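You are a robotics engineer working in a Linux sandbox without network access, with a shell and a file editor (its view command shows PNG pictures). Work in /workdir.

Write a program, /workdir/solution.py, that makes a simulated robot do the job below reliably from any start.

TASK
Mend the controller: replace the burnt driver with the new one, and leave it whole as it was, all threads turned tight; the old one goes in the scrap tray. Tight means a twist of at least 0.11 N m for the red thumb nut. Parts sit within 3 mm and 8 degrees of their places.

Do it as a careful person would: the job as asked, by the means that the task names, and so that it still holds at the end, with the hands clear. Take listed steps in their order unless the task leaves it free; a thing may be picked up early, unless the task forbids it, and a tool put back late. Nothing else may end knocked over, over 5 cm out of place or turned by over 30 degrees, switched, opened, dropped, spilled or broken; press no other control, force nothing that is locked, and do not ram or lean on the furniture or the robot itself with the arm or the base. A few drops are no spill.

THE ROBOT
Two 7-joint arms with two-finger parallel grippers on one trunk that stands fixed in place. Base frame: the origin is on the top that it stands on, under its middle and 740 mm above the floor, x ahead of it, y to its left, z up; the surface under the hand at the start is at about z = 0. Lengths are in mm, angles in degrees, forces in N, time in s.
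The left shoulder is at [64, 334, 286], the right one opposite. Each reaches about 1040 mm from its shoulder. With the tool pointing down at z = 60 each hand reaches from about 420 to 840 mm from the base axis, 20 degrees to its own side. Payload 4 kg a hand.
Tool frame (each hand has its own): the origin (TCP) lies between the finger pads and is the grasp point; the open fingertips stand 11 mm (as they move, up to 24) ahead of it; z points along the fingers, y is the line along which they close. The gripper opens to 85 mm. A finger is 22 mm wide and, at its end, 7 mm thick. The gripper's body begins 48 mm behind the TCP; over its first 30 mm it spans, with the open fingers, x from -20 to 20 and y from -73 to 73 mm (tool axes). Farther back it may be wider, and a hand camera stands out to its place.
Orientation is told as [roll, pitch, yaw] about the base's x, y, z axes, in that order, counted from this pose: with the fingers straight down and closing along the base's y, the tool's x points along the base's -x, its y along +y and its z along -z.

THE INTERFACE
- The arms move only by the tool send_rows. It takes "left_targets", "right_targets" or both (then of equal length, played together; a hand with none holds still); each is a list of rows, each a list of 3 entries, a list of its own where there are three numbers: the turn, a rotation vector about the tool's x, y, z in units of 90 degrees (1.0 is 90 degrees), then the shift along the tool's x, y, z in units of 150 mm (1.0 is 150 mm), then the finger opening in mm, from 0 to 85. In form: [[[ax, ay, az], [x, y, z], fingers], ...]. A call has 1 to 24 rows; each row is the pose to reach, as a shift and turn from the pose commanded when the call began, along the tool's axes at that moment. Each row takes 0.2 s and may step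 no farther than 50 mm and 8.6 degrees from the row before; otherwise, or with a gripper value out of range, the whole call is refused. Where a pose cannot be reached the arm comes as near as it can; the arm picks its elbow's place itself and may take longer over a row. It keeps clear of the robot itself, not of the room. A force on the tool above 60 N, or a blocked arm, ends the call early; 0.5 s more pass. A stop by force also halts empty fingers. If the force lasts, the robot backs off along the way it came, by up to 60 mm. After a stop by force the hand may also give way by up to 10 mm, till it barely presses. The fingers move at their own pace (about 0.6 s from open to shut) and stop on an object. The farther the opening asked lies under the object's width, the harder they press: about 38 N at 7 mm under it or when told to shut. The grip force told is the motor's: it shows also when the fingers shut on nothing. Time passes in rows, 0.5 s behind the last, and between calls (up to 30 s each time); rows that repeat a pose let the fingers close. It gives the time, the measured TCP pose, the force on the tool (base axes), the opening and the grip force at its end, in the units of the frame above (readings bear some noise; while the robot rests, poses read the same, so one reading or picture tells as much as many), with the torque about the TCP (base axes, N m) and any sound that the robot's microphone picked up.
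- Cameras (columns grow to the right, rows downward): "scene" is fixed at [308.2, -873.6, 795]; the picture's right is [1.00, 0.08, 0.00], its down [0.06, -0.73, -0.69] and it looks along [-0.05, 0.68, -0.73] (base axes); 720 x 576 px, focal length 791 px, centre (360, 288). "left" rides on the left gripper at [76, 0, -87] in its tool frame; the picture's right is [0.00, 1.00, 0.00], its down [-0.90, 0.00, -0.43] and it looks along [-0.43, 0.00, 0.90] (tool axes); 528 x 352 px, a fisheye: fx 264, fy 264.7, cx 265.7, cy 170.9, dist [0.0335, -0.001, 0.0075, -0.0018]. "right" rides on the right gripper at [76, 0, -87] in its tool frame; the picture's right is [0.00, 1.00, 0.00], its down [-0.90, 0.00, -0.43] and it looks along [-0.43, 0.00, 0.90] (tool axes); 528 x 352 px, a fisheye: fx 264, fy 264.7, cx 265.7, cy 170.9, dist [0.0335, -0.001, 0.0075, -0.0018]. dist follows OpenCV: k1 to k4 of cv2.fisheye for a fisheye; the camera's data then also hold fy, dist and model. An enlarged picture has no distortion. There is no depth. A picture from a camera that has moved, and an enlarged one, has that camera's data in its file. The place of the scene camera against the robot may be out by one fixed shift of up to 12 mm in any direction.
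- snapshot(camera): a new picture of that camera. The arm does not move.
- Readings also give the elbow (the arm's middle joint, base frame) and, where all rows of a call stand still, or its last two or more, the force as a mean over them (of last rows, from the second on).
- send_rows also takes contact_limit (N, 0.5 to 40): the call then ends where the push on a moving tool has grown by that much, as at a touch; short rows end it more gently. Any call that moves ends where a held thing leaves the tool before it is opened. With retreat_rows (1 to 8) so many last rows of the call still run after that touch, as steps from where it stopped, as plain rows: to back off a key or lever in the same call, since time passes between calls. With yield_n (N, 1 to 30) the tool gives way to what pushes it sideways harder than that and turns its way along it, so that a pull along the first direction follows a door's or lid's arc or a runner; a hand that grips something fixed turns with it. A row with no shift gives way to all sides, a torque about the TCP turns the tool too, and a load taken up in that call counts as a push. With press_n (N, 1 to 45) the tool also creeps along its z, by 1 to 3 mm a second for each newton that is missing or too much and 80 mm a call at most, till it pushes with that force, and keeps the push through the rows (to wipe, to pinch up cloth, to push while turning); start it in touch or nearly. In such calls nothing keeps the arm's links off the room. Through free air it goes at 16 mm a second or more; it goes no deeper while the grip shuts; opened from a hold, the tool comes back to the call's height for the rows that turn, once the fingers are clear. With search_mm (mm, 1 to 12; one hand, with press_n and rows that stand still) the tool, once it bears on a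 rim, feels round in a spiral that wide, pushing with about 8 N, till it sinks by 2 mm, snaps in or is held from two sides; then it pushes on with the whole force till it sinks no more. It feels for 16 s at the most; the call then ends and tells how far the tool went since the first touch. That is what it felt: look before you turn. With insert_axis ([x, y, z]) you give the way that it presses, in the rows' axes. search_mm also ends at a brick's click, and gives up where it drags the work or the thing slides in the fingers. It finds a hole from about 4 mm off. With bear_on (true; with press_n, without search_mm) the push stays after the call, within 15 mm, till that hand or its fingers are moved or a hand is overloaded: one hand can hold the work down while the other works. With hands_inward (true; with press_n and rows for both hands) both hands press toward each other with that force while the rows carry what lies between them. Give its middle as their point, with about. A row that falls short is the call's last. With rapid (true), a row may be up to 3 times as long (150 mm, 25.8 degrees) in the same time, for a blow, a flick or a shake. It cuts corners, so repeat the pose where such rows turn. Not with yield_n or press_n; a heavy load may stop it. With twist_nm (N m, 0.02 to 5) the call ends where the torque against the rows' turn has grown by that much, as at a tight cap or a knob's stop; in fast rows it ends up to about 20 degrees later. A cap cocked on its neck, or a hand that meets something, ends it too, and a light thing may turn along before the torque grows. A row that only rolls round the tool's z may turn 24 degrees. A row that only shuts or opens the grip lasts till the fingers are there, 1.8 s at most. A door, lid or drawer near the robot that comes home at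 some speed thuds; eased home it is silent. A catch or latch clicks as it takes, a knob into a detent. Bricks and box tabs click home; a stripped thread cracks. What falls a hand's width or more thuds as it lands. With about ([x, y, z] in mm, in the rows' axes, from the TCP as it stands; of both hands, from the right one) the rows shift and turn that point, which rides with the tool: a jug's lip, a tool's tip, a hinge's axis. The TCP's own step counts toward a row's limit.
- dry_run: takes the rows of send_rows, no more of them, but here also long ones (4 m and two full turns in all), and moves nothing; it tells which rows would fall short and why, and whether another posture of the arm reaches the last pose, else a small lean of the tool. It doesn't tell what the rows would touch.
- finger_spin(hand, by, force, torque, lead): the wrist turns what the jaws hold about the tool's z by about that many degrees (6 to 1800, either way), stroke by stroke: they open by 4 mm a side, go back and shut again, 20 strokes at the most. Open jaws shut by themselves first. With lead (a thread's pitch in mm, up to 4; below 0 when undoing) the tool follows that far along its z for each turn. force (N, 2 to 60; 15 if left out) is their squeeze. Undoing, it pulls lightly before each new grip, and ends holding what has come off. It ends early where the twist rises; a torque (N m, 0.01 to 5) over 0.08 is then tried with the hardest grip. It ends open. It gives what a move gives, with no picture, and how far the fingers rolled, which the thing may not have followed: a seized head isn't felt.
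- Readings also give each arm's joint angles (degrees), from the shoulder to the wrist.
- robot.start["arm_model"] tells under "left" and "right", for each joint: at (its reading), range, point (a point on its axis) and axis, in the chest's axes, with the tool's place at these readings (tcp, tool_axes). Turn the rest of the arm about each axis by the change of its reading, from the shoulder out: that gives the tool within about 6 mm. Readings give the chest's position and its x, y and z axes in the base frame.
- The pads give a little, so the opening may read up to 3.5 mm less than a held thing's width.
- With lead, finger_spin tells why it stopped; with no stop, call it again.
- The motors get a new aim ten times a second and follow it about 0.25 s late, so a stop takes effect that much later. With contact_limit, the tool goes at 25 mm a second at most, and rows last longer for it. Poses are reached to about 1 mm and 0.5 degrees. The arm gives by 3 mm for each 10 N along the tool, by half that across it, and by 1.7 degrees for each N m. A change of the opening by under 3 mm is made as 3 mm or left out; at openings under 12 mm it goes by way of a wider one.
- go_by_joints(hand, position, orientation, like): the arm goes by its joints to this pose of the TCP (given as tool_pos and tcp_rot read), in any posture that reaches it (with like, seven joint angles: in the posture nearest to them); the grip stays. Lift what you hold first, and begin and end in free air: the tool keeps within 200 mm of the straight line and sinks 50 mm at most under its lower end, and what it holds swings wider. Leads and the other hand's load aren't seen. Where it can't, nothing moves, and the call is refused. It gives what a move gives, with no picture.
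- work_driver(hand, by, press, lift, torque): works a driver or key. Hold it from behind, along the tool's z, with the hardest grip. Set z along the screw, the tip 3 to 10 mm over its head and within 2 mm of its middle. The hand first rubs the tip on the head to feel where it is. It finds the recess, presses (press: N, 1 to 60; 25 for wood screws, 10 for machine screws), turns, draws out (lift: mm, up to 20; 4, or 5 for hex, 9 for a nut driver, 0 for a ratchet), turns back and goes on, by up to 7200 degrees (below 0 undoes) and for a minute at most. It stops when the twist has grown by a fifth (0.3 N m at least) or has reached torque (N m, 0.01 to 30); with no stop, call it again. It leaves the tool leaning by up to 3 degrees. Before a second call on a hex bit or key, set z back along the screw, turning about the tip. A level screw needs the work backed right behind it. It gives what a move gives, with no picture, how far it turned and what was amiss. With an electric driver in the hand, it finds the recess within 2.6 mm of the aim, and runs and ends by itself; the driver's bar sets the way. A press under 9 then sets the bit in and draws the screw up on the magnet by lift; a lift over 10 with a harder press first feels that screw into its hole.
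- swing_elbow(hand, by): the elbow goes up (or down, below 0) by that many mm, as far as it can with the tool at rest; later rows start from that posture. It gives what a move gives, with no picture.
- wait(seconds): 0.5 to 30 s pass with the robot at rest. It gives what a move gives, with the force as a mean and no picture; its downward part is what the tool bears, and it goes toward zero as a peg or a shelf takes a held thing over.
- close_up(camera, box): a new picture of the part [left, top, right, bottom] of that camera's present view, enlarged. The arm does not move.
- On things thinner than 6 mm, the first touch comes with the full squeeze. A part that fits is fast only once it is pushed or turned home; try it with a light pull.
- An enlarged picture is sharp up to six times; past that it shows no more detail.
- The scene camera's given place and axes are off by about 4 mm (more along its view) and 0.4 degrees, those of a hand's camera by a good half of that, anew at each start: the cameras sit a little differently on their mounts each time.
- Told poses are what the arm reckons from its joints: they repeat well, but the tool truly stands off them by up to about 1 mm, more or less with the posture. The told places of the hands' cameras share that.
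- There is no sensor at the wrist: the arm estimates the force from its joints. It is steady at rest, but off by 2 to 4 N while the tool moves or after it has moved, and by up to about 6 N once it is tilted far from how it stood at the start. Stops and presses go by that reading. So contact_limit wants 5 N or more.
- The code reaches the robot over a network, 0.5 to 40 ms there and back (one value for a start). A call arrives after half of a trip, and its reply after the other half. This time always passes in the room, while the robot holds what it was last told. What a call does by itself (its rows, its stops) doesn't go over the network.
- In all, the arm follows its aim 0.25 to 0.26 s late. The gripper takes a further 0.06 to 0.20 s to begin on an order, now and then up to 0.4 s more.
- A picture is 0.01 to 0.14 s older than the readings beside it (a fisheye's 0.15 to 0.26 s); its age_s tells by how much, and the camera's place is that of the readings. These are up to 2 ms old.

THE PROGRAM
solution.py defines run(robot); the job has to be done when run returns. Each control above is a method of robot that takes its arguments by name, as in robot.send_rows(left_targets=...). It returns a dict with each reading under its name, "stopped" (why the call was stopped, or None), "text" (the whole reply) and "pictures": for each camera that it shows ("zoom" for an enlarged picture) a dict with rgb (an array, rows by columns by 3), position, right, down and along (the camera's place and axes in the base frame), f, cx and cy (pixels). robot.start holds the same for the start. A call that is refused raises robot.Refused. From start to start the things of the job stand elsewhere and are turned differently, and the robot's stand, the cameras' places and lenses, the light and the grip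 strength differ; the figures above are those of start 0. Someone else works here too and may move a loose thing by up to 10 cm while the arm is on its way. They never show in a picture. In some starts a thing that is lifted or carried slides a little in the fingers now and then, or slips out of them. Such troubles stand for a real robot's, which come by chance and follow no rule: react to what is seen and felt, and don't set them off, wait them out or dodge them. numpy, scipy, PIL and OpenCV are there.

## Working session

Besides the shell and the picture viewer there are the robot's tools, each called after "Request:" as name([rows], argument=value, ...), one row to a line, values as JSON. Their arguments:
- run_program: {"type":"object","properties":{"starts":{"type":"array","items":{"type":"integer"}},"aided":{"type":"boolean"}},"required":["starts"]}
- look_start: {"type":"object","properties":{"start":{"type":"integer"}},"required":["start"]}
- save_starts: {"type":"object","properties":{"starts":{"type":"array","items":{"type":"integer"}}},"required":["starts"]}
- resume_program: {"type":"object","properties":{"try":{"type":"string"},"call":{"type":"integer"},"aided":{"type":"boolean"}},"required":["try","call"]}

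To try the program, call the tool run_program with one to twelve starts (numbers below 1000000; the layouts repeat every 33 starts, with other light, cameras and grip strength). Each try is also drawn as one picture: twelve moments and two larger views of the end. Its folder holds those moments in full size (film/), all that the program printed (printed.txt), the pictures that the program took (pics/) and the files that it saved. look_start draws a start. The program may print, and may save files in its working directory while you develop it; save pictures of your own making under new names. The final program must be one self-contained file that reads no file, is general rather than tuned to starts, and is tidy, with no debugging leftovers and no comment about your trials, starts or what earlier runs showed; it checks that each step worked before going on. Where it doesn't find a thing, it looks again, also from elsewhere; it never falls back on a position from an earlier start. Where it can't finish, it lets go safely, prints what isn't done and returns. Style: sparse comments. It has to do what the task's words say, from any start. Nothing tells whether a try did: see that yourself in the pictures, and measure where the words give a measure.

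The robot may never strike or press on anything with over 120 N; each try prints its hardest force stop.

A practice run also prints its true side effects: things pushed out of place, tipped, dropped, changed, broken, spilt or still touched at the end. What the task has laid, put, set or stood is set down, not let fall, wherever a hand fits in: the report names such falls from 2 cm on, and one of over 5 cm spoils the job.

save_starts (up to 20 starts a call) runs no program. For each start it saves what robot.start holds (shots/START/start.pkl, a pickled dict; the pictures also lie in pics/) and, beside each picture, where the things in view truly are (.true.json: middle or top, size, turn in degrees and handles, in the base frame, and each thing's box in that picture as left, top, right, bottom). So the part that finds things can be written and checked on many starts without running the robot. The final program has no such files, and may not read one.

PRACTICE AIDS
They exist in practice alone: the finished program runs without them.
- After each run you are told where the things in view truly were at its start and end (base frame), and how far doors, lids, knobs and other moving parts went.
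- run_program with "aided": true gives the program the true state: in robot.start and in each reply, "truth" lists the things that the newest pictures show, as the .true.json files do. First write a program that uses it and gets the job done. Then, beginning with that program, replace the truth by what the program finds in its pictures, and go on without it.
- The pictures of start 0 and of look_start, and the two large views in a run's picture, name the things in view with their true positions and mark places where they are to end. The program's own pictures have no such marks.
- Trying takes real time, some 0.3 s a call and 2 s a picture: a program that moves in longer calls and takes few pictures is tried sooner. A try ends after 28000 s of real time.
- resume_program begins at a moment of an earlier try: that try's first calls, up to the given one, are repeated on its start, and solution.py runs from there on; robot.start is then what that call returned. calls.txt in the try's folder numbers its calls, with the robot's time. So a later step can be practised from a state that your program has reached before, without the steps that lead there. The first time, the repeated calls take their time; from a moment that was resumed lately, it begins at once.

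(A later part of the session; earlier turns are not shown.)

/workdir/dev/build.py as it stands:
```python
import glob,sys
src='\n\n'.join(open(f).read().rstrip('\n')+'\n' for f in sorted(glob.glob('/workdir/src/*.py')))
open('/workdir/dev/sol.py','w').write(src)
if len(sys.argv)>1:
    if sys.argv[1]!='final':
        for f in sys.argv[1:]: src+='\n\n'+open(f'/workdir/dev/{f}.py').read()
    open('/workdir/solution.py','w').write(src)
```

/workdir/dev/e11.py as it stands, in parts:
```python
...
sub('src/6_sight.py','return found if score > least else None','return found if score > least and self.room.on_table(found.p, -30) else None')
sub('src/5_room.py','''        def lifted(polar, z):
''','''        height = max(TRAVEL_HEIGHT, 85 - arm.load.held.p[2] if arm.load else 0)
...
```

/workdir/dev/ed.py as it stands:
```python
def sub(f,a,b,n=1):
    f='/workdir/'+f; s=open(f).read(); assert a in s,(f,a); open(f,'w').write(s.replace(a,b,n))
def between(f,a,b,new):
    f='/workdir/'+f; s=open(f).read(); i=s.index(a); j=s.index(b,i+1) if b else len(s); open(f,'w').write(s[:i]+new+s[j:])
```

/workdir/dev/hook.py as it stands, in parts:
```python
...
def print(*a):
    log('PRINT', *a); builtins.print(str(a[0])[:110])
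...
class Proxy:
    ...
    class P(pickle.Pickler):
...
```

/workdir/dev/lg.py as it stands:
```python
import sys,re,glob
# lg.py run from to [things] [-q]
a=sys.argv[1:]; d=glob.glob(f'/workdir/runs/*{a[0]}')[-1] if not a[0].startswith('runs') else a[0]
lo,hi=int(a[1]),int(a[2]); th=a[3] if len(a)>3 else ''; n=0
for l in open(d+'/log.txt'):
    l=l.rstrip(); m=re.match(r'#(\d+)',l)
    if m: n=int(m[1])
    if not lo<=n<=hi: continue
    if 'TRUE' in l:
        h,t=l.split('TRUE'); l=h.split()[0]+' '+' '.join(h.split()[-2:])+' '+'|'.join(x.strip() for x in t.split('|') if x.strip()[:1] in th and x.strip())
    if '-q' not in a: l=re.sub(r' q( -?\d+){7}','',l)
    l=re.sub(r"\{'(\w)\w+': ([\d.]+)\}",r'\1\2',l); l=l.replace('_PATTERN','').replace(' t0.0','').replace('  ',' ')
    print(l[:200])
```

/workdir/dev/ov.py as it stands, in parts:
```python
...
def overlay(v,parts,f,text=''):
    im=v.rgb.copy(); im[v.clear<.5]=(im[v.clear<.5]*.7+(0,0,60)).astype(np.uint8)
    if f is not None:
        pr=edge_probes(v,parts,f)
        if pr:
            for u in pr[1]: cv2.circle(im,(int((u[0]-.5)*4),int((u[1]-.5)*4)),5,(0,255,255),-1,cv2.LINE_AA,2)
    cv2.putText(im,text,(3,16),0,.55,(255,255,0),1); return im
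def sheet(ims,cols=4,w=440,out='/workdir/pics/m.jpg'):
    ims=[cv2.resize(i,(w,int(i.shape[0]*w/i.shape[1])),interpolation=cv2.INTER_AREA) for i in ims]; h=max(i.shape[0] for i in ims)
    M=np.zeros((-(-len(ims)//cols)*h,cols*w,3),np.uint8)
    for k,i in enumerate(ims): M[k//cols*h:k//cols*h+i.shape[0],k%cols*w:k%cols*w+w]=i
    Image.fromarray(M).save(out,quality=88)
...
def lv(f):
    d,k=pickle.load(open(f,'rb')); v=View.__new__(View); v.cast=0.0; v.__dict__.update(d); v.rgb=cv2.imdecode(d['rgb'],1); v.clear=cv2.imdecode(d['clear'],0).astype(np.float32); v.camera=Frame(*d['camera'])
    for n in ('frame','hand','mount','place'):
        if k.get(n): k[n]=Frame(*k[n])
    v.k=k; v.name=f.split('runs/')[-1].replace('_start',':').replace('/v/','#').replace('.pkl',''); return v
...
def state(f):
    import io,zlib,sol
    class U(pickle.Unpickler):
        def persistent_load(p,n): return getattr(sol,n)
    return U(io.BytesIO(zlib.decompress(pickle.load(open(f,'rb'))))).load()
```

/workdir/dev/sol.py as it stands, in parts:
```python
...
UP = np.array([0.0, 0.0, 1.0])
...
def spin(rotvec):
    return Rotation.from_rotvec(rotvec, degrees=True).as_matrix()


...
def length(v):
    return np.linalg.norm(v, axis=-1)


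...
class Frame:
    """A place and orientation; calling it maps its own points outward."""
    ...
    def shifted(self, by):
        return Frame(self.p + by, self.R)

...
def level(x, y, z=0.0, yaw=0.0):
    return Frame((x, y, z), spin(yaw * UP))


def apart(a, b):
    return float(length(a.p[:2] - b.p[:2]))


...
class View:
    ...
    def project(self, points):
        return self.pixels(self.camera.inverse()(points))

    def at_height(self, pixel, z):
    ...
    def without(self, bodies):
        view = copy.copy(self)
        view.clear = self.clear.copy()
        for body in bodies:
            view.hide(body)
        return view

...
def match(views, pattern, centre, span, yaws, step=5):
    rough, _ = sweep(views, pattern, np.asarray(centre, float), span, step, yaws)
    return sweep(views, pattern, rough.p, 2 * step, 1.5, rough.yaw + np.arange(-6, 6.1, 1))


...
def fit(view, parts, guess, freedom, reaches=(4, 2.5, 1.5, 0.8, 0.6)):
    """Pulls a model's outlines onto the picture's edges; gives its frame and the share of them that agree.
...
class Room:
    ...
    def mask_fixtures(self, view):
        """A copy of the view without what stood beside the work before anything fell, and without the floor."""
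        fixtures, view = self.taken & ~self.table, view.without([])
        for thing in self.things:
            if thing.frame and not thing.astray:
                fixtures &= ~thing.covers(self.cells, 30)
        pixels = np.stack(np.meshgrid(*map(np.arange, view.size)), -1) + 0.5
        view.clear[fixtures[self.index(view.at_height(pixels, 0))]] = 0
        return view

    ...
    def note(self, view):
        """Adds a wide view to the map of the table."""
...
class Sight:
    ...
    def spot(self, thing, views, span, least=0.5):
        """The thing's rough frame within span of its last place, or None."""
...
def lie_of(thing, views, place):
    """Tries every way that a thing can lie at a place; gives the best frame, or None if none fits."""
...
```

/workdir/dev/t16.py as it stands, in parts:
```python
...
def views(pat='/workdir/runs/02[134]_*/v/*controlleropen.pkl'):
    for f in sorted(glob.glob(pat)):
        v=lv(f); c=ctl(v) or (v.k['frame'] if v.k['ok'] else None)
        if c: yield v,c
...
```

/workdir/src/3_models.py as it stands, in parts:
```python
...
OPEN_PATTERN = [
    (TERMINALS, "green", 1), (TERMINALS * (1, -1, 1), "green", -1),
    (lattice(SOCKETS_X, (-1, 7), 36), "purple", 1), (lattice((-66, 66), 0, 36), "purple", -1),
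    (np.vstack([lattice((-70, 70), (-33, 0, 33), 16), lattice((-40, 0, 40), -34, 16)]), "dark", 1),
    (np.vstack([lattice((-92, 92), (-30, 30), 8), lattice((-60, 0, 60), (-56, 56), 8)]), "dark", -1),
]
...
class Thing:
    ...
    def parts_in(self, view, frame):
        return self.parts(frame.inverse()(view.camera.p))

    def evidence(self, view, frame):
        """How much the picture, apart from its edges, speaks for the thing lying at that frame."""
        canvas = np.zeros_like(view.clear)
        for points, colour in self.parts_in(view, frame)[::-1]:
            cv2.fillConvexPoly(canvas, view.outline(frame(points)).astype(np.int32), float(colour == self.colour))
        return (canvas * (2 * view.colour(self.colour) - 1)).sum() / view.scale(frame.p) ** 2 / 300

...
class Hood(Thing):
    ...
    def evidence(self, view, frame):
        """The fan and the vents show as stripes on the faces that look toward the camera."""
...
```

```bash
cd /workdir/dev; cat > t61.py <<'EOF'
from ov import *
import time
def prep(run,upto):
    fs=sorted(glob.glob(f'/workdir/runs/{run}/state_*.pkl'),key=lambda f:int(f.split('_')[-1][:-4]))
    j=state([f for f in fs if int(f.split('_')[-1][:-4])<=upto][-1]); r=j.room; r.taken=np.zeros_like(r.table)
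    for t in j.things: t.astray=False
    for f in sorted(glob.glob(f'/workdir/runs/{run}/v/*')):
        if int(f.split('/')[-1][:4])<=upto and ('wide' in f or 'scene' in f): r.note(lv(f))
    return j
def V(run,n): return lv(glob.glob(f'/workdir/runs/{run}/v/{n:04d}*')[0])
def tr(v): return [(t['centre'],t['tilt'],t['yaw']) for t in v.truth if t['name']=='fan hood']
def insp(j,views,rough):
    thing=j.hood; s=[]
    for z in range(0,64,8):
        thing.frame=level(*rough.p[:2],z,rough.yaw)
        a,b=(j.spot(thing,[v],60,least=.2) for v in views)
        if a: s.append((apart(a,b) if b else 12+z,a))
    return s and lie_of(thing,views,min(s,key=lambda o:o[0])[1])
if __name__=='__main__':
    run='045_start149'; j=prep(run,119); h=j.hood; h.astray=True; h.held=None; j.controller.pattern=OPEN_PATTERN; ims=[]
    for ns,last in (((121,122),level(340,-200)),((151,152),level(290,-530)),((207,208),level(288,-531)),((214,215),level(288,-531))):
        vs=[V(run,n) for n in ns]; h.frame=last; t=time.time(); f=j.spot(h,vs,150); print(ns,f and (f.p,f.yaw),tr(vs[1]),time.time()-t); ims.append(overlay(j.room.mask_fixtures(vs[0]),None,None))
    for ns in ((155,158),(196,198),(211,213),(217,219),(130,132)):
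        vs=[V(run,n) for n in ns]; c,_,y=tr(vs[0])[0]; t=time.time(); f=insp(j,vs,level(c[0]+15,c[1]+10,0,y+20)); print(ns,f and (f(20*UP),f.tilt,f.yaw),tr(vs[0]),time.time()-t); ims.append(overlay(j.room.mask_fixtures(vs[0]),h.parts_in(vs[0],f) if f else None,f or None))
    sheet(ims[:8],4,400)
EOF
python3 t61.py
```

```text
(121, 122) None [([316.0, -206.0, 26.0], 166, -83.0)] 0.14115142822265625
(151, 152) (array([ 285., -535.,    0.]), -62.000000000000014) [([295.0, -531.0, 33.0], 109, -60.0)] 0.1444852352142334
(207, 208) (array([ 268. , -542.5,    0. ]), -50.00000000000001) [([266.0, -548.0, 20.0], 180, -60.0)] 0.1363515853881836
(214, 215) (array([ 281.5, -562.5,    0. ]), -68.00000000000001) [([266.0, -548.0, 20.0], 180, -60.0)] 0.13091826438903809
(155, 158) None [([295.0, -531.0, 33.0], 109, -60.0)] 7.737261533737183
(196, 198) (array([ 289.73, -535.8 ,   28.  ]), 89.99999999999999, -60.40046289621224) [([295.0, -531.0, 33.0], 109, -60.0)] 7.707760572433472
(211, 213) (array([ 264.49, -548.55,   20.  ]), 179.99999914622634, -61.35398884104351) [([266.0, -548.0, 20.0], 180, -60.0)] 7.1062281131744385
(217, 219) None [([266.0, -548.0, 20.0], 180, -60.0)] 7.3282694816589355
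(130, 132) (array([ 311.72, -205.97,   20.  ]), 180.0, -85.22682900190668) [([316.0, -206.0, 26.0], 166, -83.0)] 7.293557405471802
```

View /workdir/pics/m.jpg

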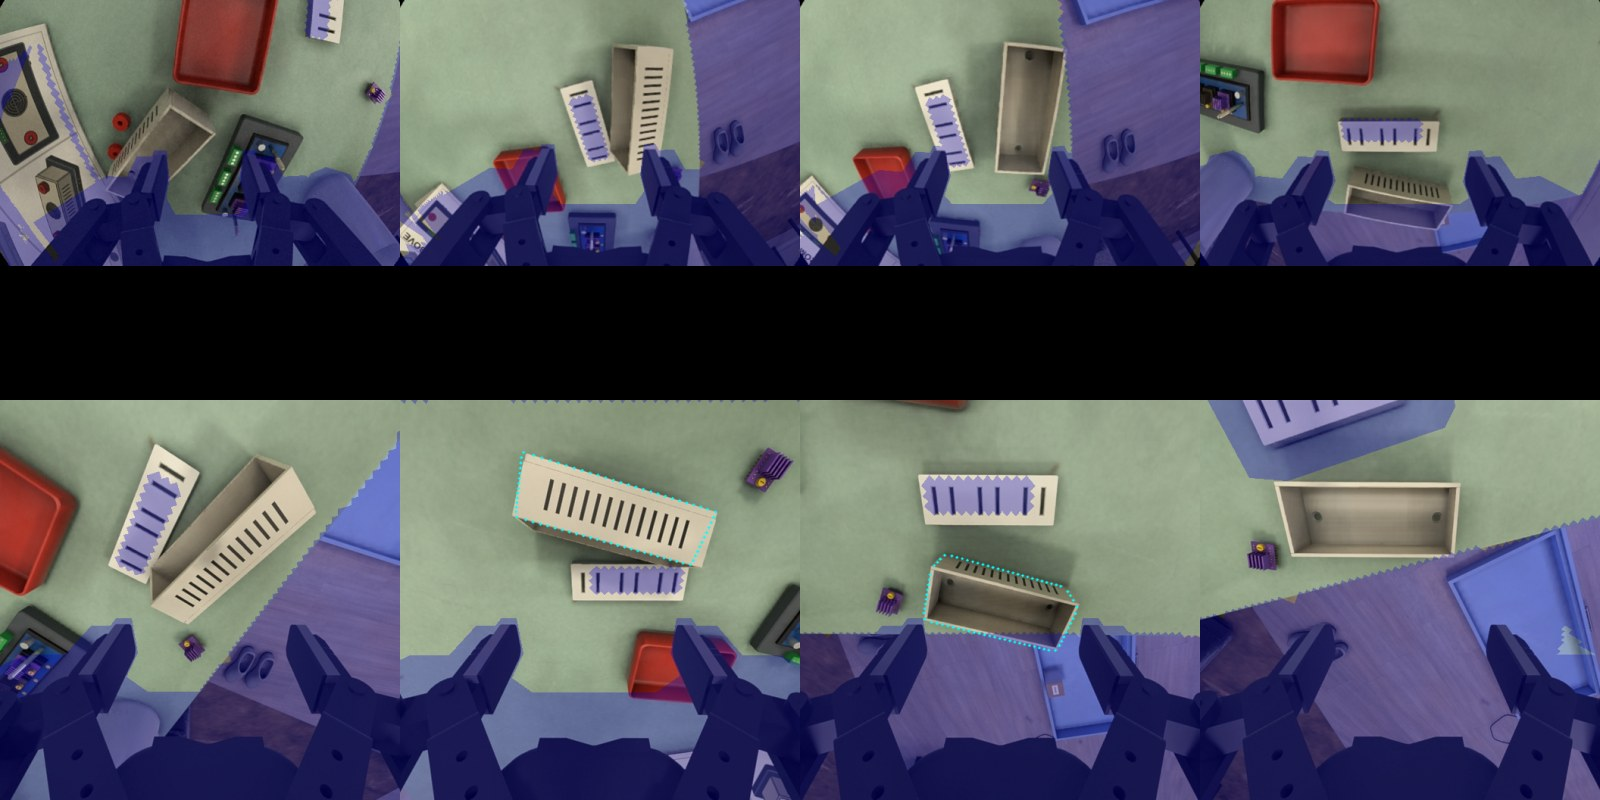

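```bash
cd /workdir; python3 - <<'EOF'
import sys; sys.path.insert(0,'dev')
from ed import *
sub('src/5_room.py','''        fixtures, view = self.taken & ~self.table, view.without([])
''','''        fixtures, view = cv2.dilate((self.taken & ~self.table).astype(np.uint8), np.ones((5, 5))) > 0, view.without([])
''')
EOF
python3 dev/build.py hook; cd dev; cat > t62.py <<'EOF'
from t61 import *
import sol
run='045_start149'; j=prep(run,119); h=j.hood; h.astray=True; h.held=None; j.controller.pattern=OPEN_PATTERN; ims=[]
for ns in ((155,158),(217,219)):
    vs=[V(run,n) for n in ns]; c,t,y=tr(vs[0])[0]; print(ns,c,t,y)
    for z in range(0,64,8):
        h.frame=level(c[0]+15,c[1]+10,z,y+20)
        r=[match([j.room.mask_fixtures(v)],h.pattern,h.frame.p,60,h.frame.yaw+np.arange(-90,91,8)) for v in vs]
        print(z,[(f.p[:2],round(f.yaw),round(s,2)) for f,s in r])
    for sg in (1,-1):
        R=spin(y*UP)@spin((sg*t,0,0)); f=Frame(np.array(c)-R@(0,0,20),R)
        a,s=fit(vs[0],h.parts_in(vs[0],f),f,(4,4,.05,6,6,10)); b,m=fit(vs[1],h.parts_in(vs[1],a),a,(.5,.5,3,6,6,2)); print('true',sg,s,m,h.evidence(vs[0],a),h.evidence(vs[1],b))
EOF
python3 t62.py; grep -n "HOOD_PARTS =" -A3 ../src/3_models.py
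```

```text
(155, 158) [295.0, -531.0, 33.0] 109 -60.0
0 [(array([ 283. , -521.5]), -56, 0.76), (array([ 289.5, -540.5]), -58, 0.59)]
8 [(array([ 290. , -530.5]), -54, 0.78), (array([ 292., -542.]), -55, 0.58)]
16 [(array([ 289., -534.]), -61, 0.81), (array([ 309.5, -527. ]), -47, 0.58)]
24 [(array([ 292., -537.]), -61, 0.85), (array([ 308.5, -534.5]), -60, 0.62)]
32 [(array([ 301., -531.]), -54, 0.7), (array([ 315., -533.]), -48, 0.52)]
40 [(array([ 296.5, -524.5]), -52, 0.62), (array([ 320. , -532.5]), -60, 0.53)]
48 [(array([ 308. , -521.5]), -76, 0.53), (array([ 326. , -529.5]), -48, 0.48)]
56 [(array([ 305., -533.]), -94, 0.48), (array([ 353.5, -516.5]), -95, 0.35)]
true 1 0.7375 0.7638888888888888 0.39999998 0.39999998
true -1 0.48717948717948717 0.3188405797101449 -0.6 -0.6
(217, 219) [266.0, -548.0, 20.0] 180 -60.0
0 [(array([ 275., -539.]), -61, 0.64), (array([ 276. , -538.5]), -62, 0.43)]
8 [(array([ 278.5, -546.5]), -61, 0.64), (array([ 282.5, -541.5]), -62, 0.41)]
16 [(array([ 277. , -545.5]), -59, 0.66), (array([ 284.5, -541.5]), -65, 0.39)]
24 [(array([ 283.5, -556.5]), -61, 0.51), (array([ 286., -530.]), -61, 0.34)]
32 [(array([ 282., -555.]), -60, 0.51), (array([ 307.5, -504.5]), -107, 0.28)]
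40 [(array([ 269., -598.]), -97, 0.37), (array([ 281.5, -531. ]), -40, 0.28)]
48 [(array([ 255.5, -589. ]), -102, 0.35), (array([ 319. , -516.5]), -102, 0.28)]
56 [(array([ 276., -576.]), -77, 0.38), (array([ 306.5, -554.5]), -76, 0.25)]
true 1 0.9342105263157895 0.847457627118644 0 0
true -1 0.9342105263157895 0.847457627118644 0 0
52:HOOD_PARTS = [(drum(0, 0, 41.3, 17.25, 32), "shade"), (slab(68.1, 28, (0, 40), 3), "any")]
53-HOLE_PARTS = [(drum(x, 0, 40, 2.8), "shade") for x in (-STUD_X, STUD_X)]
54-BASE_PARTS = [(lattice((x - 11, x + 11), (31.1, 40.9), (16, 27)), "green") for x in SOCKETS_X]
55-BASE_PARTS += [(lattice((-61, 61), (-21.5, 21.5), 21.8), "blue"), (slab(78, 42, (0, 15.5), 5), "shade")]
```

```bash
cd /workdir/dev; nproc; ls ../runs/*/v/*insphood* | wc -l; ls ../runs/*/v/*insphood* | cut -d/ -f3 | cut -c1-3 | uniq -c | tr '\n' ' '; cat > t63.py <<'EOF'
from ov import *
import multiprocessing as mp, time, os, sol
cv2.setNumThreads(0)
fs=sorted(glob.glob('/workdir/runs/*/v/*insphood*')); pairs=list(zip(fs[::2],fs[1::2]))
def variant(reach,free,offs,yaws):
    def lie_of(thing, views, place):
        lies = [(tip, 0) for tip in thing.tips] + [(tip, 6) for tip in thing.leans]
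        below = views[0].at_height(views[0].project(place(thing.middle)), thing.middle[2])
        results = []
        for (tip, lean), (off,yaw) in itertools.product(lies, zip(offs,yaws)):
            R = spin((place.yaw + yaw) * UP) @ Rotation.from_euler("xyz", tip, degrees=True).as_matrix()
            frame = Frame((place(thing.middle) if lean else below) - R @ thing.middle+place.R@off, R)
            lowest = frame(thing.corners)[:, 2].min()
            frame = frame if lean and lowest > 0 else frame.shifted(-lowest * UP)
            for view,re in zip(views * 2,reach):
                frame, _ = fit(view, thing.parts_in(view, frame), frame, (free, free, lean, lean, lean, 5), re)
            first, share = fit(views[0], thing.parts_in(views[0], frame), frame, (4, 4, 0.05, lean, lean, 10))
            second, more = fit(views[1], thing.parts_in(views[1], first), first, (0.5, 0.5, 3, lean, lean, 2))
            score = share + more + thing.evidence(views[0], first) + thing.evidence(views[1], second) - lean / 40
            frame = second if lean else first
            results.append((score + min(frame(thing.corners)[:, 2].min(), 0) / 8, share, frame))
        score, share, frame = max(results, key=lambda result: result[0])
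        return frame if score > 1.3 and share > 0.4 else None
    return lie_of
Z=[(0,0,0)]*3
VAR={'old':variant([(10,6)]*4,5,Z,(0,-6,6)),'wide':variant([(18,12)]*2+[(10,6)]*2,8,Z,(0,-6,6)),
 'offs':variant([(10,6)]*4,5,[(0,0,0),(12,0,0),(-12,0,0),(0,9,0),(0,-9,0)],(0,-5,5,5,-5))}
def one(a):
    name,p=a; vs=[lv(f) for f in p]; T=[t for v in vs for t in v.truth or [] if t['name']=='fan hood']
    pl=vs[0].k['place']; near=bool(T) and length(np.array(T[0]['centre'][:2])-pl.p[:2])<45
    f=(VAR[name] if name in VAR else sol.lie_of)(Hood(),vs,pl)
    if not near: return 'rej' if f is None else 'FALSE'
    if f is None: return 'none'
    return 'ok' if length(f(20*UP)-T[0]['centre'])<9 and abs(f.tilt-T[0]['tilt'])<21 else 'WRONG'
if __name__=='__main__':
    import collections
    with mp.Pool(os.cpu_count()) as P:
        for name in sys.argv[1:]:
            t=time.time(); r=P.map(one,[(name,p) for p in pairs],1); print(name,collections.Counter(r),round(time.time()-t)); print('  ',[(p[0].split('runs/')[1][:-13].replace('_start',':').replace('/v/','#'),x) for p,x in zip(pairs,r) if x not in('ok','rej')])
EOF
OMP_NUM_THREADS=1 OPENBLAS_NUM_THREADS=1 timeout 560 python3 t63.py old
```

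```text
2
256
      2 027      86 030     120 031      20 032       2 039       2 040      24 045 multiprocessing.pool.RemoteTraceback: 
"""
Traceback (most recent call last):
  File "/workdir/dev/t63.py", line 30, in one
    pl=vs[0].k['place']; near=bool(T) and length(np.array(T[0]['centre'][:2])-pl.p[:2])<45
       ~~~~~~~^^^^^^^^^
KeyError: 'place'
"""

The above exception was the direct cause of the following exception:

Traceback (most recent call last):
  File "/workdir/dev/t63.py", line 39, in <module>
    t=time.time(); r=P.map(one,[(name,p) for p in pairs],1); print(name,collections.Counter(r),round(time.time()-t)); print('  ',[(p[0].split('runs/')[1][:-13].replace('_start',':').replace('/v/','#'),x) for p,x in zip(pairs,r) if x not in('ok','rej')])
                     ~~~~~^^^^^^^^^^^^^^^^^^^^^^^^^^^^^^^^^
KeyError: 'place'
```

```bash
cd /workdir/dev; sed -i "s/pairs=list(zip(fs\[::2\],fs\[1::2\]))/pairs=[p for p in zip(fs[::2],fs[1::2]) if 'place' in pickle.load(open(p[0],'rb'))[1]]/" t63.py; cp sol.py sol_t63.py; OMP_NUM_THREADS=1 OPENBLAS_NUM_THREADS=1 nohup python3 -u t63.py old wide offs > t63.out 2>&1 &
sleep 20; cd /workdir; python3 dev/build.py hook hooddrops
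```

```text
(no output)
```

Request:
run_program(starts=[149,13,14,18,19,22], aided=true)

```text
start 149: the program ran to its end; ended at 421 s after 177 calls; force stops 0; side effects: none; picture: runs/046_start149/film.png
truly, at the start (base frame, mm): plotter controller middle [206.0, -260.0, 33.0], turned -62.0 degrees; fan hood middle [206.0, -260.0, 36.0], turned -62.0 degrees; driver middle [178.0, -468.0, 11.0], turned 110.0 degrees; red thumb nut middle [179.0, -211.0, 63.0], turned -62.0 degrees; red thumb nut middle [232.0, -310.0, 63.0], turned -62.0 degrees; scrap tray top [358.0, -348.0, 4.0], turned 129.0 degrees; leaflet middle [390.0, -29.0, 133.0], turned -30.0 degrees; spares holder middle [325.0, -474.0, 6.0], turned -45.0 degrees; scrap tray middle [358.0, -348.0, 14.0], turned 129.0 degrees
truly, at the end (base frame, mm): plotter controller middle [203.0, -260.0, 33.0], turned -61.0 degrees; fan hood middle [456.0, -486.0, 20.0], turned -80.0 degrees; driver middle [188.0, -232.0, 34.0], turned -61.0 degrees; driver middle [219.0, -288.0, 34.0], turned -61.0 degrees; driver middle [178.0, -468.0, 11.0], turned 110.0 degrees; red thumb nut middle [322.0, -166.0, 7.0], turned 110.0 degrees; red thumb nut middle [367.0, -198.0, 7.0], turned 79.0 degrees; burnt driver middle [203.0, -260.0, 34.0], turned -61.0 degrees; scrap tray top [358.0, -348.0, 4.0], turned 129.0 degrees; leaflet middle [391.0, -27.0, 133.0], turned -30.0 degrees; spares holder middle [325.0, -474.0, 6.0], turned -45.0 degrees; scrap tray middle [358.0, -348.0, 14.0], turned 129.0 degrees
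drop: the hood finds no footing there
drop: the hood finds no footing there
drop: the hood finds no footing there
drop: the hood finds no footing there
drop: the hood finds no footing there
drop: the hood finds no footing there
Not done: drop; drop; drop; end

start 13: the program ran to its end; ended at 589 s after 288 calls; force stops 0; side effects: none; picture: runs/046_start13/film.png
truly, at the start (base frame, mm): plotter controller middle [263.0, 233.0, 33.0], turned -81.0 degrees; fan hood middle [263.0, 233.0, 36.0], turned -81.0 degrees; driver middle [150.0, 268.0, 11.0], turned -115.0 degrees; red thumb nut middle [255.0, 289.0, 63.0], turned -81.0 degrees; red thumb nut middle [272.0, 178.0, 63.0], turned -81.0 degrees; scrap tray top [196.0, -17.0, 4.0], turned -172.0 degrees; leaflet middle [494.0, 161.0, 133.0], turned -84.0 degrees; scrap tray middle [196.0, -17.0, 14.0], turned -172.0 degrees; spares holder middle [95.0, -65.0, 6.0], turned -90.0 degrees
truly, at the end (base frame, mm): plotter controller middle [265.0, 233.0, 33.0], turned -80.0 degrees; fan hood middle [331.0, -36.0, 20.0], turned 80.0 degrees; driver middle [259.0, 264.0, 33.0], turned -80.0 degrees; driver middle [271.0, 201.0, 34.0], turned -80.0 degrees; driver middle [172.0, 349.0, 11.0], turned -97.0 degrees; red thumb nut middle [312.0, 90.0, 7.0], turned 47.0 degrees; red thumb nut middle [168.0, 127.0, 7.0], turned 63.0 degrees; burnt driver middle [265.0, 233.0, 34.0], turned -80.0 degrees; scrap tray top [196.0, -17.0, 4.0], turned -172.0 degrees; scrap tray middle [196.0, -17.0, 14.0], turned -172.0 degrees; leaflet middle [494.0, 161.0, 133.0], turned -84.0 degrees; spares holder middle [95.0, -65.0, 6.0], turned -90.0 degrees
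The controller is mended.

start 14: the program ran to its end; ended at 866 s after 449 calls; force stops 0; side effects: none; picture: runs/046_start14/film.png
truly, at the start (base frame, mm): plotter controller middle [202.0, 142.0, 33.0], turned -19.0 degrees; fan hood middle [202.0, 142.0, 36.0], turned -19.0 degrees; driver middle [36.0, 81.0, 11.0], turned -158.0 degrees; red thumb nut middle [149.0, 160.0, 63.0], turned -19.0 degrees; red thumb nut middle [256.0, 124.0, 63.0], turned -19.0 degrees; scrap tray top [240.0, -26.0, 4.0], turned 65.0 degrees; leaflet middle [500.0, 22.0, 133.0], turned -98.0 degrees; scrap tray middle [240.0, -26.0, 14.0], turned 65.0 degrees; spares holder middle [95.0, -165.0, 6.0], turned -90.0 degrees
truly, at the end (base frame, mm): plotter controller middle [204.0, 141.0, 33.0], turned -19.0 degrees; fan hood middle [168.0, 55.0, 35.0], turned 13.0 degrees; driver middle [173.0, 151.0, 34.0], turned -19.0 degrees; driver middle [234.0, 130.0, 34.0], turned -19.0 degrees; driver middle [36.0, 81.0, 11.0], turned -158.0 degrees; red thumb nut middle [294.0, 252.0, 7.0], turned 95.0 degrees; red thumb nut middle [348.0, 91.0, 7.0], turned 106.0 degrees; burnt driver middle [204.0, 141.0, 34.0], turned -19.0 degrees; scrap tray top [240.0, -26.0, 4.0], turned 65.0 degrees; leaflet middle [500.0, 22.0, 133.0], turned -98.0 degrees; scrap tray middle [240.0, -26.0, 14.0], turned 65.0 degrees
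drop: the hood cannot be made out
drop: the hood is nowhere to be seen
drop: the hood is nowhere to be seen
drop: the hood is nowhere to be seen
drop: the hood is nowhere to be seen
drop: the hood is nowhere to be seen
Not done: drop; drop; end

start 18: the program ran to its end; ended at 652 s after 311 calls; force stops 0; side effects: none; picture: runs/046_start18/film.png
truly, at the start (base frame, mm): plotter controller middle [276.0, -201.0, 33.0], turned -59.0 degrees; fan hood middle [276.0, -201.0, 36.0], turned -59.0 degrees; driver middle [458.0, -424.0, 11.0], turned -5.0 degrees; red thumb nut middle [247.0, -153.0, 63.0], turned -59.0 degrees; red thumb nut middle [306.0, -249.0, 63.0], turned -59.0 degrees; scrap tray top [192.0, -351.0, 4.0], turned 130.0 degrees; leaflet middle [419.0, -28.0, 133.0], turned -56.0 degrees; spares holder middle [325.0, -474.0, 6.0], turned -45.0 degrees; scrap tray middle [192.0, -351.0, 14.0], turned 130.0 degrees
truly, at the end (base frame, mm): plotter controller middle [272.0, -202.0, 33.0], turned -58.0 degrees; fan hood middle [536.0, -341.0, 20.0], turned -100.0 degrees; driver middle [255.0, -175.0, 34.0], turned -58.0 degrees; driver middle [289.0, -229.0, 34.0], turned -57.0 degrees; driver middle [458.0, -424.0, 11.0], turned -5.0 degrees; red thumb nut middle [367.0, -323.0, 7.0], turned 76.0 degrees; red thumb nut middle [150.0, -90.0, 7.0], turned 56.0 degrees; burnt driver middle [272.0, -202.0, 34.0], turned -58.0 degrees; scrap tray top [192.0, -351.0, 4.0], turned 130.0 degrees; spares holder middle [325.0, -474.0, 6.0], turned -45.0 degrees; leaflet middle [421.0, -26.0, 133.0], turned -55.0 degrees; scrap tray middle [192.0, -351.0, 14.0], turned 130.0 degrees
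The controller is mended.

start 19: the program ran to its end; ended at 644 s after 299 calls; force stops 0; side effects: none; picture: runs/046_start19/film.png
truly, at the start (base frame, mm): plotter controller middle [201.0, 188.0, 33.0], turned -142.0 degrees; fan hood middle [201.0, 188.0, 36.0], turned -142.0 degrees; driver middle [187.0, -142.0, 11.0], turned -49.0 degrees; red thumb nut middle [245.0, 222.0, 63.0], turned -142.0 degrees; red thumb nut middle [156.0, 153.0, 63.0], turned -142.0 degrees; scrap tray top [230.0, -28.0, 4.0], turned 14.0 degrees; leaflet middle [460.0, -56.0, 133.0], turned -105.0 degrees; scrap tray middle [230.0, -28.0, 14.0], turned 14.0 degrees
truly, at the end (base frame, mm): plotter controller middle [202.0, 184.0, 33.0], turned -142.0 degrees; fan hood middle [229.0, 377.0, 20.0], turned -100.0 degrees; driver middle [228.0, 204.0, 34.0], turned -142.0 degrees; driver middle [177.0, 165.0, 34.0], turned -143.0 degrees; driver middle [187.0, -142.0, 11.0], turned -49.0 degrees; red thumb nut middle [414.0, 180.0, 11.0], turned 42.0 degrees; red thumb nut middle [289.0, 104.0, 7.0], turned -23.0 degrees; burnt driver middle [202.0, 184.0, 34.0], turned -142.0 degrees; scrap tray top [230.0, -28.0, 4.0], turned 14.0 degrees
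The controller is mended.

start 22: the program ran to its end; ended at 262 s after 101 calls; force stops 0; side effects: none; picture: runs/046_start22/film.png
truly, at the start (base frame, mm): plotter controller middle [151.0, -181.0, 33.0], turned -62.0 degrees; fan hood middle [151.0, -181.0, 36.0], turned -62.0 degrees; driver middle [234.0, -313.0, 11.0], turned 99.0 degrees; red thumb nut middle [125.0, -132.0, 63.0], turned -62.0 degrees; red thumb nut middle [178.0, -230.0, 63.0], turned -62.0 degrees; scrap tray top [322.0, -267.0, 4.0], turned 54.0 degrees; leaflet middle [535.0, -137.0, 133.0], turned -34.0 degrees; spares holder middle [325.0, -474.0, 6.0], turned -45.0 degrees; scrap tray middle [322.0, -267.0, 14.0], turned 54.0 degrees
truly, at the end (base frame, mm): plotter controller middle [151.0, -181.0, 33.0], turned -61.0 degrees; fan hood middle [151.0, -181.0, 36.0], turned -61.0 degrees; driver middle [234.0, -313.0, 11.0], turned 99.0 degrees; red thumb nut middle [-234.0, -19.0, 11.0], turned 51.0 degrees; red thumb nut middle [178.0, -230.0, 63.0], turned -61.0 degrees; scrap tray top [322.0, -267.0, 4.0], turned 54.0 degrees
off: the thumb nut slipped out
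off: the left arm has no clear way there
off: the left arm has no clear way there
off: the left arm has no clear way there
off: the left arm has no clear way there
off: the left arm has no clear way there
Not done: off; off; drop; drop; drop; drop; end
```

```bash
cd /workdir; cat dev/t63.out; python3 dev/lg.py 046_start149 112 180 H -q | grep -v "^#[0-9]* snapshot\|travel/follow\|raise_elbow" | cut -c1-165 | head -48
```

```text
old Counter({'ok': 81, 'rej': 25, 'FALSE': 8, 'none': 7, 'WRONG': 6}) 709
   [('030:24#0205', 'FALSE'), ('030:28#0112', 'FALSE'), ('030:28#0184', 'WRONG'), ('030:44#0119', 'none'), ('030:44#0161', 'WRONG'), ('030:44#0174', 'FALSE'), ('031:19#0112', 'WRONG'), ('031:2#0250', 'none'), ('031:28#0126', 'FALSE'), ('031:44#0146', 'FALSE'), ('031:44#0171', 'none'), ('031:44#0232', 'FALSE'), ('031:44#0297', 'FALSE'), ('031:44#0311', 'FALSE'), ('032:56#0189', 'none'), ('032:56#0199', 'WRONG'), ('045:144#0115', 'WRONG'), ('045:149#0155', 'none'), ('045:149#0164', 'none'), ('045:149#0196', 'WRONG'), ('045:149#0217', 'none')]
#113 close_up left H 204 -260 36 y-61 t0
  match HOOD 199.5 -258.5 16.0 y-61.0 0.91
  MEASURE hood True 202.4 -259.7 16.0 y-60.9 share 0.91
#114 t299.5 go_down_to/descend l1 p 203.1 -259.8 84.7 r 0.2 -0.1 118.8 F -1.4 -0.4 -1.9 Tz 0.23 o78.1 g0.1 q 79 52 6 67 -6 62 -11
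#115 t301.4 go_down_to/descend l7 c9 p 202.9 -259.6 58.4 r 0.2 -0.1 118.8 F -2.4 -0.6 -0.3 Tz 0.21 o78.1 g0.1 q 79 54 6 68 -6 58 -11
#116 t302.5 grasp/fingers l1 p 203.0 -260.1 58.1 r 0.2 -0.1 119.1 F -1.0 -1.4 -1.0 Tz 0.18 o56.1 g28.3 q 79 54 6 68 -6 58 -12
#117 close_up left H 203 -260 36 y-61 t0
  HELD hood True 0.2 0.1 20.7 -180.2 1.1 share 0.79 err 0.7 0.5 1.3 tt0
#118 t305.0 lift/rise l8 c30 p 202.5 -259.8 82.5 r 0.2 -0.1 119.1 F -1.1 1.4 -4.9 Tz -0.02 o56.1 g24.9 q 79 52 6 67 -6 61 -12
#119 t305.9 drop/rise l2 p 202.8 -259.6 130.9 r 0.2 -0.1 119.1 F -0.5 1.5 -1.8 Tz -0.12 o56.1 g24.3 q 79 49 6 64 -5 67 -12
#120 t306.6 attempt/drop l1 p 206.5 -236.5 130.8 r 0.2 -0.1 121.8 F 0.8 0.4 -2.7 Tz -0.06 o56.1 g24.3 q 78 46 6 70 -5 64 -14
PRINT drop True
#121 t307.7 drop/fingers l1 p 206.6 -236.4 130.1 r 0.2 -0.2 121.8 F -0.5 0.3 -0.7 Tz -0.04 o85.2 g0.1 q 78 46 6 70 -5 64 -14
#122 t308.9 attempt/drop l3 p 206.6 -236.3 130.0 r 0.2 -0.2 121.8 F -0.5 0.2 -0.7 Tz -0.04 o85.2 g0.0 q 78 46 6 70 -5 64 -14
#123 t309.6 drop/rise l1 p 206.9 -236.3 159.8 r 0.2 -0.1 121.8 F 0.5 0.6 -0.8 Tz 0.21 o85.2 g0.1 q 78 44 6 68 -5 68 -14
#124 t310.3 attempt/drop l1 p 202.8 -259.4 160.0 r 0.1 -0.2 119.3 F -1.0 0.9 -0.3 Tz 0.04 o85.2 g0.0 q 79 47 6 62 -4 72 -13
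===== drop
  match FALLEN_HOOD 262.6 -149.8 0.0 y-18.8 0.68
#128 close_up left H 271 -119 27 y-14 t165
#130 close_up left H 271 -119 27 y-14 t165
  INSPECT hood 271.3 -114.5 20.0 tilt 180 yaw -14 true 271 -119 27 tilt 165 yaw -14
#136 t343.7 roll_over/descend r1 p 264.6 -141.6 78.2 r 0.1 0.0 165.7 F -0.7 0.0 0.5 Tz -0.06 o32.5 g0.1 q 27 23 -20 135 19 24 -77
#137 t345.6 roll_over/descend r7 c9 p 265.0 -141.2 51.4 r 0.1 0.0 165.6 F -1.3 0.0 1.2 Tz 0.08 o32.5 g0.1 q 31 28 -15 136 23 18 -80
#138 t346.7 grasp/fingers r1 p 264.8 -141.4 51.3 r 0.1 0.1 165.6 F -1.4 -0.6 0.5 Tz 0.02 o2.8 g36.2 q 31 28 -15 136 23 18 -80
#141 t354.2 rest_on/lower r1 p 461.6 -557.5 63.8 r 0.1 -0.1 140.0 F 0.1 -0.3 -0.9 Tz 0.06 o2.8 g36.5 q -35 39 -8 102 8 40 -18
#142 t357.8 rest_on/lower r15 c6.0 p 461.8 -558.3 41.5 r 0.1 -0.1 140.0 F -1.0 -0.4 -0.8 Tz -0.03 o2.8 g36.2 q -35 41 -8 102 8 37 -18
  lower short -10.5
#143 t358.7 rest_on/rise r2 p 462.0 -558.3 77.9 r 0.1 0.0 140.0 F -1.3 -0.3 -1.4 Tz -0.04 o2.8 g36.1 q -35 38 -8 101 8 42 -17
PRINT drop: the hood finds no footing there
#146 t362.8 rest_on/lower r1 p 482.7 -313.3 64.0 r 0.1 0.1 159.9 F -1.1 0.6 -1.3 Tz -0.02 o2.8 g35.8 q -7 36 -14 109 14 36 -35
#147 t366.3 rest_on/lower r15 c6.0 p 483.1 -313.9 42.1 r 0.1 0.1 159.9 F -1.2 0.1 -0.4 Tz 0.02 o2.8 g36.1 q -6 39 -12 110 15 33 -36
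  lower short -9.9
#148 t367.2 rest_on/rise r2 p 482.5 -313.4 77.8 r 0.1 0.1 159.9 F -1.2 -0.1 -1.0 Tz 0.01 o2.8 g36.6 q -8 34 -14 109 13 38 -34
PRINT drop: the hood finds no footing there
#151 t371.3 rest_on/lower r1 p 457.3 -506.6 64.4 r 0.0 -0.2 140.0 F -1.6 -0.3 -0.7 Tz -0.01 o2.8 g36.2 q -30 37 -8 107 8 37 -23
#152 t374.8 rest_on/lower r15 c6.0 p 456.7 -507.1 41.8 r 0.1 -0.3 140.0 F -1.0 -0.1 -1.3 Tz 0.0 o2.8 g35.5 q -29 39 -7 108 8 34 -24
  lower short -10.2
#153 t375.9 rest_on/rise r2 p 456.5 -506.7 78.5 r 0.0 -0.2 140.0 F -0.8 -0.8 -0.9 Tz -0.1 o2.8 g35.9 q -31 35 -9 106 8 40 -24
PRINT drop: the hood finds no footing there
#156 t380.0 rest_on/lower r1 p 450.2 -302.1 63.7 r -0.1 -0.2 119.8 F -1.1 0.2 -0.6 Tz 0.01 o2.8 g35.3 q -0 33 -6 116 5 32 -69
#157 t383.6 rest_on/lower r15 c6.0 p 450.6 -301.7 42.4 r -0.1 -0.2 119.8 F -0.7 -0.4 -1.1 Tz -0.01 o2.8 g35.8 q 0 36 -5 116 6 28 -69
  lower short -9.6
#158 t384.5 rest_on/rise r2 p 450.3 -301.4 78.5 r 0.2 0.0 119.8 F -0.5 0.2 -1.3 Tz -0.07 o2.8 g35.5 q 0 31 -5 115 5 35 -69
PRINT drop: the hood finds no footing there
#161 t389.6 rest_on/lower r1 p 194.7 -116.0 64.6 r 0.2 -0.1 159.9 F -1.0 -1.0 -0.4 Tz 0.0 o2.8 g35.5 q 45 24 -16 140 20 18 -98
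#162 t393.1 rest_on/lower r15 c6.0 p 195.0 -115.5 42.1 r 0.2 -0.1 159.9 F -2.0 -0.3 -0.2 Tz 0.02 o2.8 g36.1 q 49 28 -10 141 22 12 -101
  lower short -9.9
#163 t394.1 rest_on/rise r2 p 194.4 -115.7 78.2 r 0.2 -0.1 159.8 F -1.5 -0.2 -0.9 Tz -0.05 o2.8 g35.8 q 42 21 -20 139 19 22 -98
```

```bash
cd /workdir; python3 dev/lg.py 046_start22 52 180 N -q | grep -v "raise_elbow" | cut -c1-165 | head -70
```

```text
#52 t132.2 unscrew/rise l8 c7 p 124.0 -131.6 99.6 r 0.1 -0.1 163.0 F -0.4 2.6 -1.4 Tz -0.23 o20.7 g27.8 q 112 42 48 101 -38 55 -31
#53 snapshot scene N 125 -132 80 y76 t0|N 178 -230 63 y-61 t0
#54 t135.3 travel/follow l8 p 240.9 -107.9 57.8 r -0.2 0.0 -179.8 F -0.5 1.1 -0.1 Tz 0.04 o15.9 g0.1 q 97 48 48 101 -44 52 -30 STOP stopped in row 8 (left hand): the
PRINT off: the thumb nut slipped out
#55 t136.5 locate/travel l3 p 240.1 -107.3 130.1 r -0.1 0.0 -179.8 F 0.1 0.2 -0.4 Tz -0.04 o15.9 g0.1 q 99 41 52 97 -37 60 -35
#57 snapshot left N 229 -59 11 y-55 t90|N 178 -230 63 y-61 t0
#58 snapshot scene N 229 -59 11 y-55 t90|N 178 -230 63 y-61 t0
  spot thumb nut 226.3 -58.9 0.0 y-179.8
#59 t140.2 travel/follow l4 p 152.2 -38.5 130.0 r 0.2 0.1 164.9 F -1.0 1.4 -0.9 Tz -0.09 o85.2 g0.2 q 88 24 16 115 -9 42 -51
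#60 close_up left N 229 -59 11 y-55 t90|N 178 -230 63 y-61 t0
#61 t141.9 travel/follow l4 p 269.9 -70.5 129.6 r 0.1 -0.2 165.0 F -2.2 0.9 1.5 Tz 0.1 o85.2 g0.0 q 72 31 15 101 -10 49 -37
#62 close_up left N 229 -59 11 y-55 t90|N 178 -230 63 y-61 t0
  INSPECT thumb nut 229.4 -58.8 10.5 tilt 90 yaw -54 true 229 -59 11 tilt 90 yaw -55
#63 t151.2 travel/follow l10 p 227.9 -59.8 61.0 r -0.3 0.1 -144.2 F -1.7 0.4 0.5 Tz 0.12 o32.4 g0.1 q 84 37 25 110 -24 38 -80
#64 t151.9 pick_fallen/descend l1 p 228.5 -60.5 48.2 r -0.3 0.1 -144.3 F 0.2 0.9 1.2 Tz 0.13 o32.4 g0.1 q 83 39 24 110 -25 37 -79
#65 t153.7 pick_fallen/descend l6 c9 p 228.5 -59.4 26.5 r 0.1 -0.1 -144.3 F -1.0 1.3 2.2 Tz 0.15 o32.4 g0.0 q 81 41 22 111 -27 33 -77
#66 t154.8 grasp/fingers l1 p 228.6 -59.5 26.7 r 0.2 -0.1 -144.3 F -0.6 0.5 1.4 Tz 0.13 o20.4 g30.6 q 81 41 22 112 -27 32 -77
#67 t156.9 lift/rise l8 c9 p 228.9 -59.9 50.6 r 0.3 -0.1 -144.3 F -1.2 0.9 -0.8 Tz -0.07 o20.4 g30.3 q 83 38 24 111 -25 36 -78
#68 snapshot scene N 229 -60 35 y-55 t90|N 178 -230 63 y-61 t0
  slow route 1.8
#69 t169.1 travel/follow l13 p 55.9 -75.3 162.5 r 0.2 2.4 -151.0 F -0.2 -0.6 1.2 Tz 0.03 o20.4 g30.4 q 113 25 29 107 -12 53 -108
#70 t172.3 travel/follow l13 p -14.0 136.8 141.7 r 0.3 -0.2 -170.4 F -0.8 -0.6 1.1 Tz 0.15 o20.4 g30.1 q 134 2 25 142 -2 36 -118
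#71 t175.4 travel/follow l13 p -81.4 156.8 129.3 r 0.1 0.1 99.2 F -1.4 2.7 0.5 Tz 0.1 o20.4 g30.8 q 138 7 10 140 -2 33 -45
#72 t178.5 travel/follow l13 p -149.8 96.9 128.9 r 0.0 1.8 78.0 F 0.0 2.3 1.1 Tz 0.21 o20.4 g30.7 q 140 16 8 127 -2 35 -27
#73 t181.4 travel/follow l12 p -227.9 -17.8 42.1 r -0.1 0.2 139.9 F -2.2 1.7 1.4 Tz -0.07 o20.4 g25.1 q 143 41 21 105 -22 38 -70
#74 t182.1 rest_on/lower l1 p -227.9 -17.7 38.5 r -0.1 0.2 139.9 F -0.6 1.3 1.3 Tz 0.03 o20.4 g25.3 q 143 41 20 105 -22 37 -70
#75 t184.6 rest_on/lower l15 c6.0 p -228.2 -18.4 28.6 r -0.1 0.2 139.9 F 0.0 0.9 3.2 Tz 0.18 o20.4 g25.1 q 143 42 20 106 -22 36 -69 STOP stopped in row 10 (left hand
  lower short 2.2
#76 t185.5 let_go/fingers l1 p -228.2 -18.4 28.5 r -0.1 0.2 139.9 F -0.3 1.1 2.6 Tz 0.19 o36.3 g0.1 q 143 43 20 106 -22 36 -69
#77 t186.4 let_go/rise l2 p -227.2 -17.9 64.3 r -0.2 -0.2 140.0 F -2.4 2.2 0.1 Tz -0.1 o36.3 g0.1 q 144 38 21 104 -20 41 -71
#78 t187.5 locate/travel l3 p -227.4 -18.2 130.3 r 0.1 -0.2 140.0 F 0.0 0.7 -0.9 Tz -0.17 o36.3 g0.0 q 145 32 24 101 -16 50 -74
#79 snapshot left N -232 -18 11 y-130 t90|N 178 -230 63 y-61 t0
#80 snapshot scene N -232 -18 11 y-130 t90|N 178 -230 63 y-61 t0
  spot thumb nut -234.1 -15.2 0.0 y140.0
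#81 t190.4 travel/follow l9 p -180.3 38.9 129.4 r 0.0 -0.1 105.9 F 0.5 -0.2 0.3 Tz -0.13 o84.9 g0.0 q 141 24 16 115 -9 43 -46
#82 t192.7 travel/follow l9 p -180.4 38.9 130.3 r 0.0 0.1 45.0 F -0.9 2.0 1.4 Tz -0.04 o84.9 g0.1 q 129 23 -1 114 0 42 5
#83 close_up left N -232 -18 11 y-130 t90|N 178 -230 63 y-61 t0
#84 t194.4 travel/follow l4 p -266.1 -48.2 129.2 r 0.0 -0.1 45.1 F -0.2 2.0 1.3 Tz 0.0 o84.9 g0.0 q 131 36 0 91 -0 54 4
#85 close_up left N -232 -18 11 y-130 t90|N 178 -230 63 y-61 t0
  INSPECT thumb nut -231.6 -18.2 10.5 tilt 90 yaw -130 true -232 -18 11 tilt 90 yaw -130
#86 t204.2 travel/follow l10 p -253.7 -31.4 128.5 r 0.1 -23.7 -2.7 F -1.6 1.3 3.8 Tz -0.03 o32.1 g0.0 q 138 46 -4 77 19 77 33
#87 t206.5 travel/follow l9 p -241.2 -11.0 60.5 r 0.1 -42.1 -39.6 F 1.2 -0.6 3.9 Tz 0.01 o32.1 g0.1 q 154 51 -3 94 44 65 34
#88 t207.2 pick_fallen/descend l1 p -239.9 -10.8 48.2 r 0.2 -42.0 -39.6 F 0.0 1.6 4.9 Tz 0.04 o32.1 g0.0 q 154 53 -3 94 44 64 32
#89 t208.9 pick_fallen/descend l6 c9 p -240.5 -10.4 26.8 r 0.2 -42.0 -39.6 F 0.1 -0.4 2.6 Tz 0.14 o32.1 g0.0 q 154 55 -2 94 45 62 31
#90 t210.5 grasp/fingers l1 p -240.5 -10.4 26.7 r 0.2 -42.0 -39.6 F 0.0 -0.4 2.6 Tz 0.14 o20.7 g27.8 q 154 55 -2 94 45 62 31
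#91 t212.8 lift/rise l9 c9 p -240.5 -10.2 50.9 r 0.2 -42.0 -39.6 F -0.3 2.2 2.1 Tz -0.27 o20.7 g27.5 q 154 52 -3 94 45 64 32
#92 snapshot scene N -232 -17 35 y-64 t90|N 178 -230 63 y-61 t0
  NOROUTE left -230.3 -19.3 35.5 -39.6 -42.0 -> -83.0 -126.4 26.9 -20.0 48.0 24.8 28.3 24.8 28.3
  slow route 3.8
PRINT off: the left arm has no clear way there
#93 snapshot scene N -232 -17 35 y-57 t90|N 178 -230 63 y-61 t0
  NOROUTE left -230.3 -19.3 35.5 -39.6 -42.0 -> -65.0 -144.4 26.9 -20.0 48.0 24.8 19.1 24.8 19.1
  slow route 3.7
PRINT off: the left arm has no clear way there
#94 snapshot scene N -232 -17 35 y-56 t90|N 178 -230 63 y-61 t0
  NOROUTE left -230.3 -19.3 35.5 -39.6 -42.0 -> -137.0 -108.4 26.9 -20.0 48.0 24.8 21.9 24.8 21.9
  slow route 4.3
PRINT off: the left arm has no clear way there
#95 snapshot scene N -232 -17 35 y-55 t90|N 178 -230 63 y-61 t0
  NOROUTE left -230.3 -19.3 35.5 -39.6 -42.0 -> -101.0 -108.4 26.9 -20.0 48.0 24.8 28.1 24.8 28.1
  slow route 4.9
PRINT off: the left arm has no clear way there
#96 snapshot scene N -232 -17 35 y-54 t90|N 178 -230 63 y-61 t0
  NOROUTE left -230.3 -19.3 35.5 -39.6 -42.0 -> -173.0 -90.4 26.9 -20.0 48.0 24.8 19.5 24.8 19.5
  slow route 4.9
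PRINT off: the left arm has no clear way there
#97 snapshot scene N -232 -17 35 y-53 t90|N 178 -230 63 y-61 t0
  NOROUTE left -230.3 -19.3 35.5 -39.6 -42.0 -> -64.9 -180.0 26.9 0.0 48.0 24.8 19.3 24.8 19.3
  slow route 5.1
#98 t256.0 ease_down/rise l11 c8 p -240.6 -11.0 26.6 r 0.2 -42.0 -39.6 F 0.6 -0.8 3.3 Tz 0.02 o20.7 g27.4 q 154 55 -2 94 45 62 31 STOP stopped in row 11 (left hand):
```

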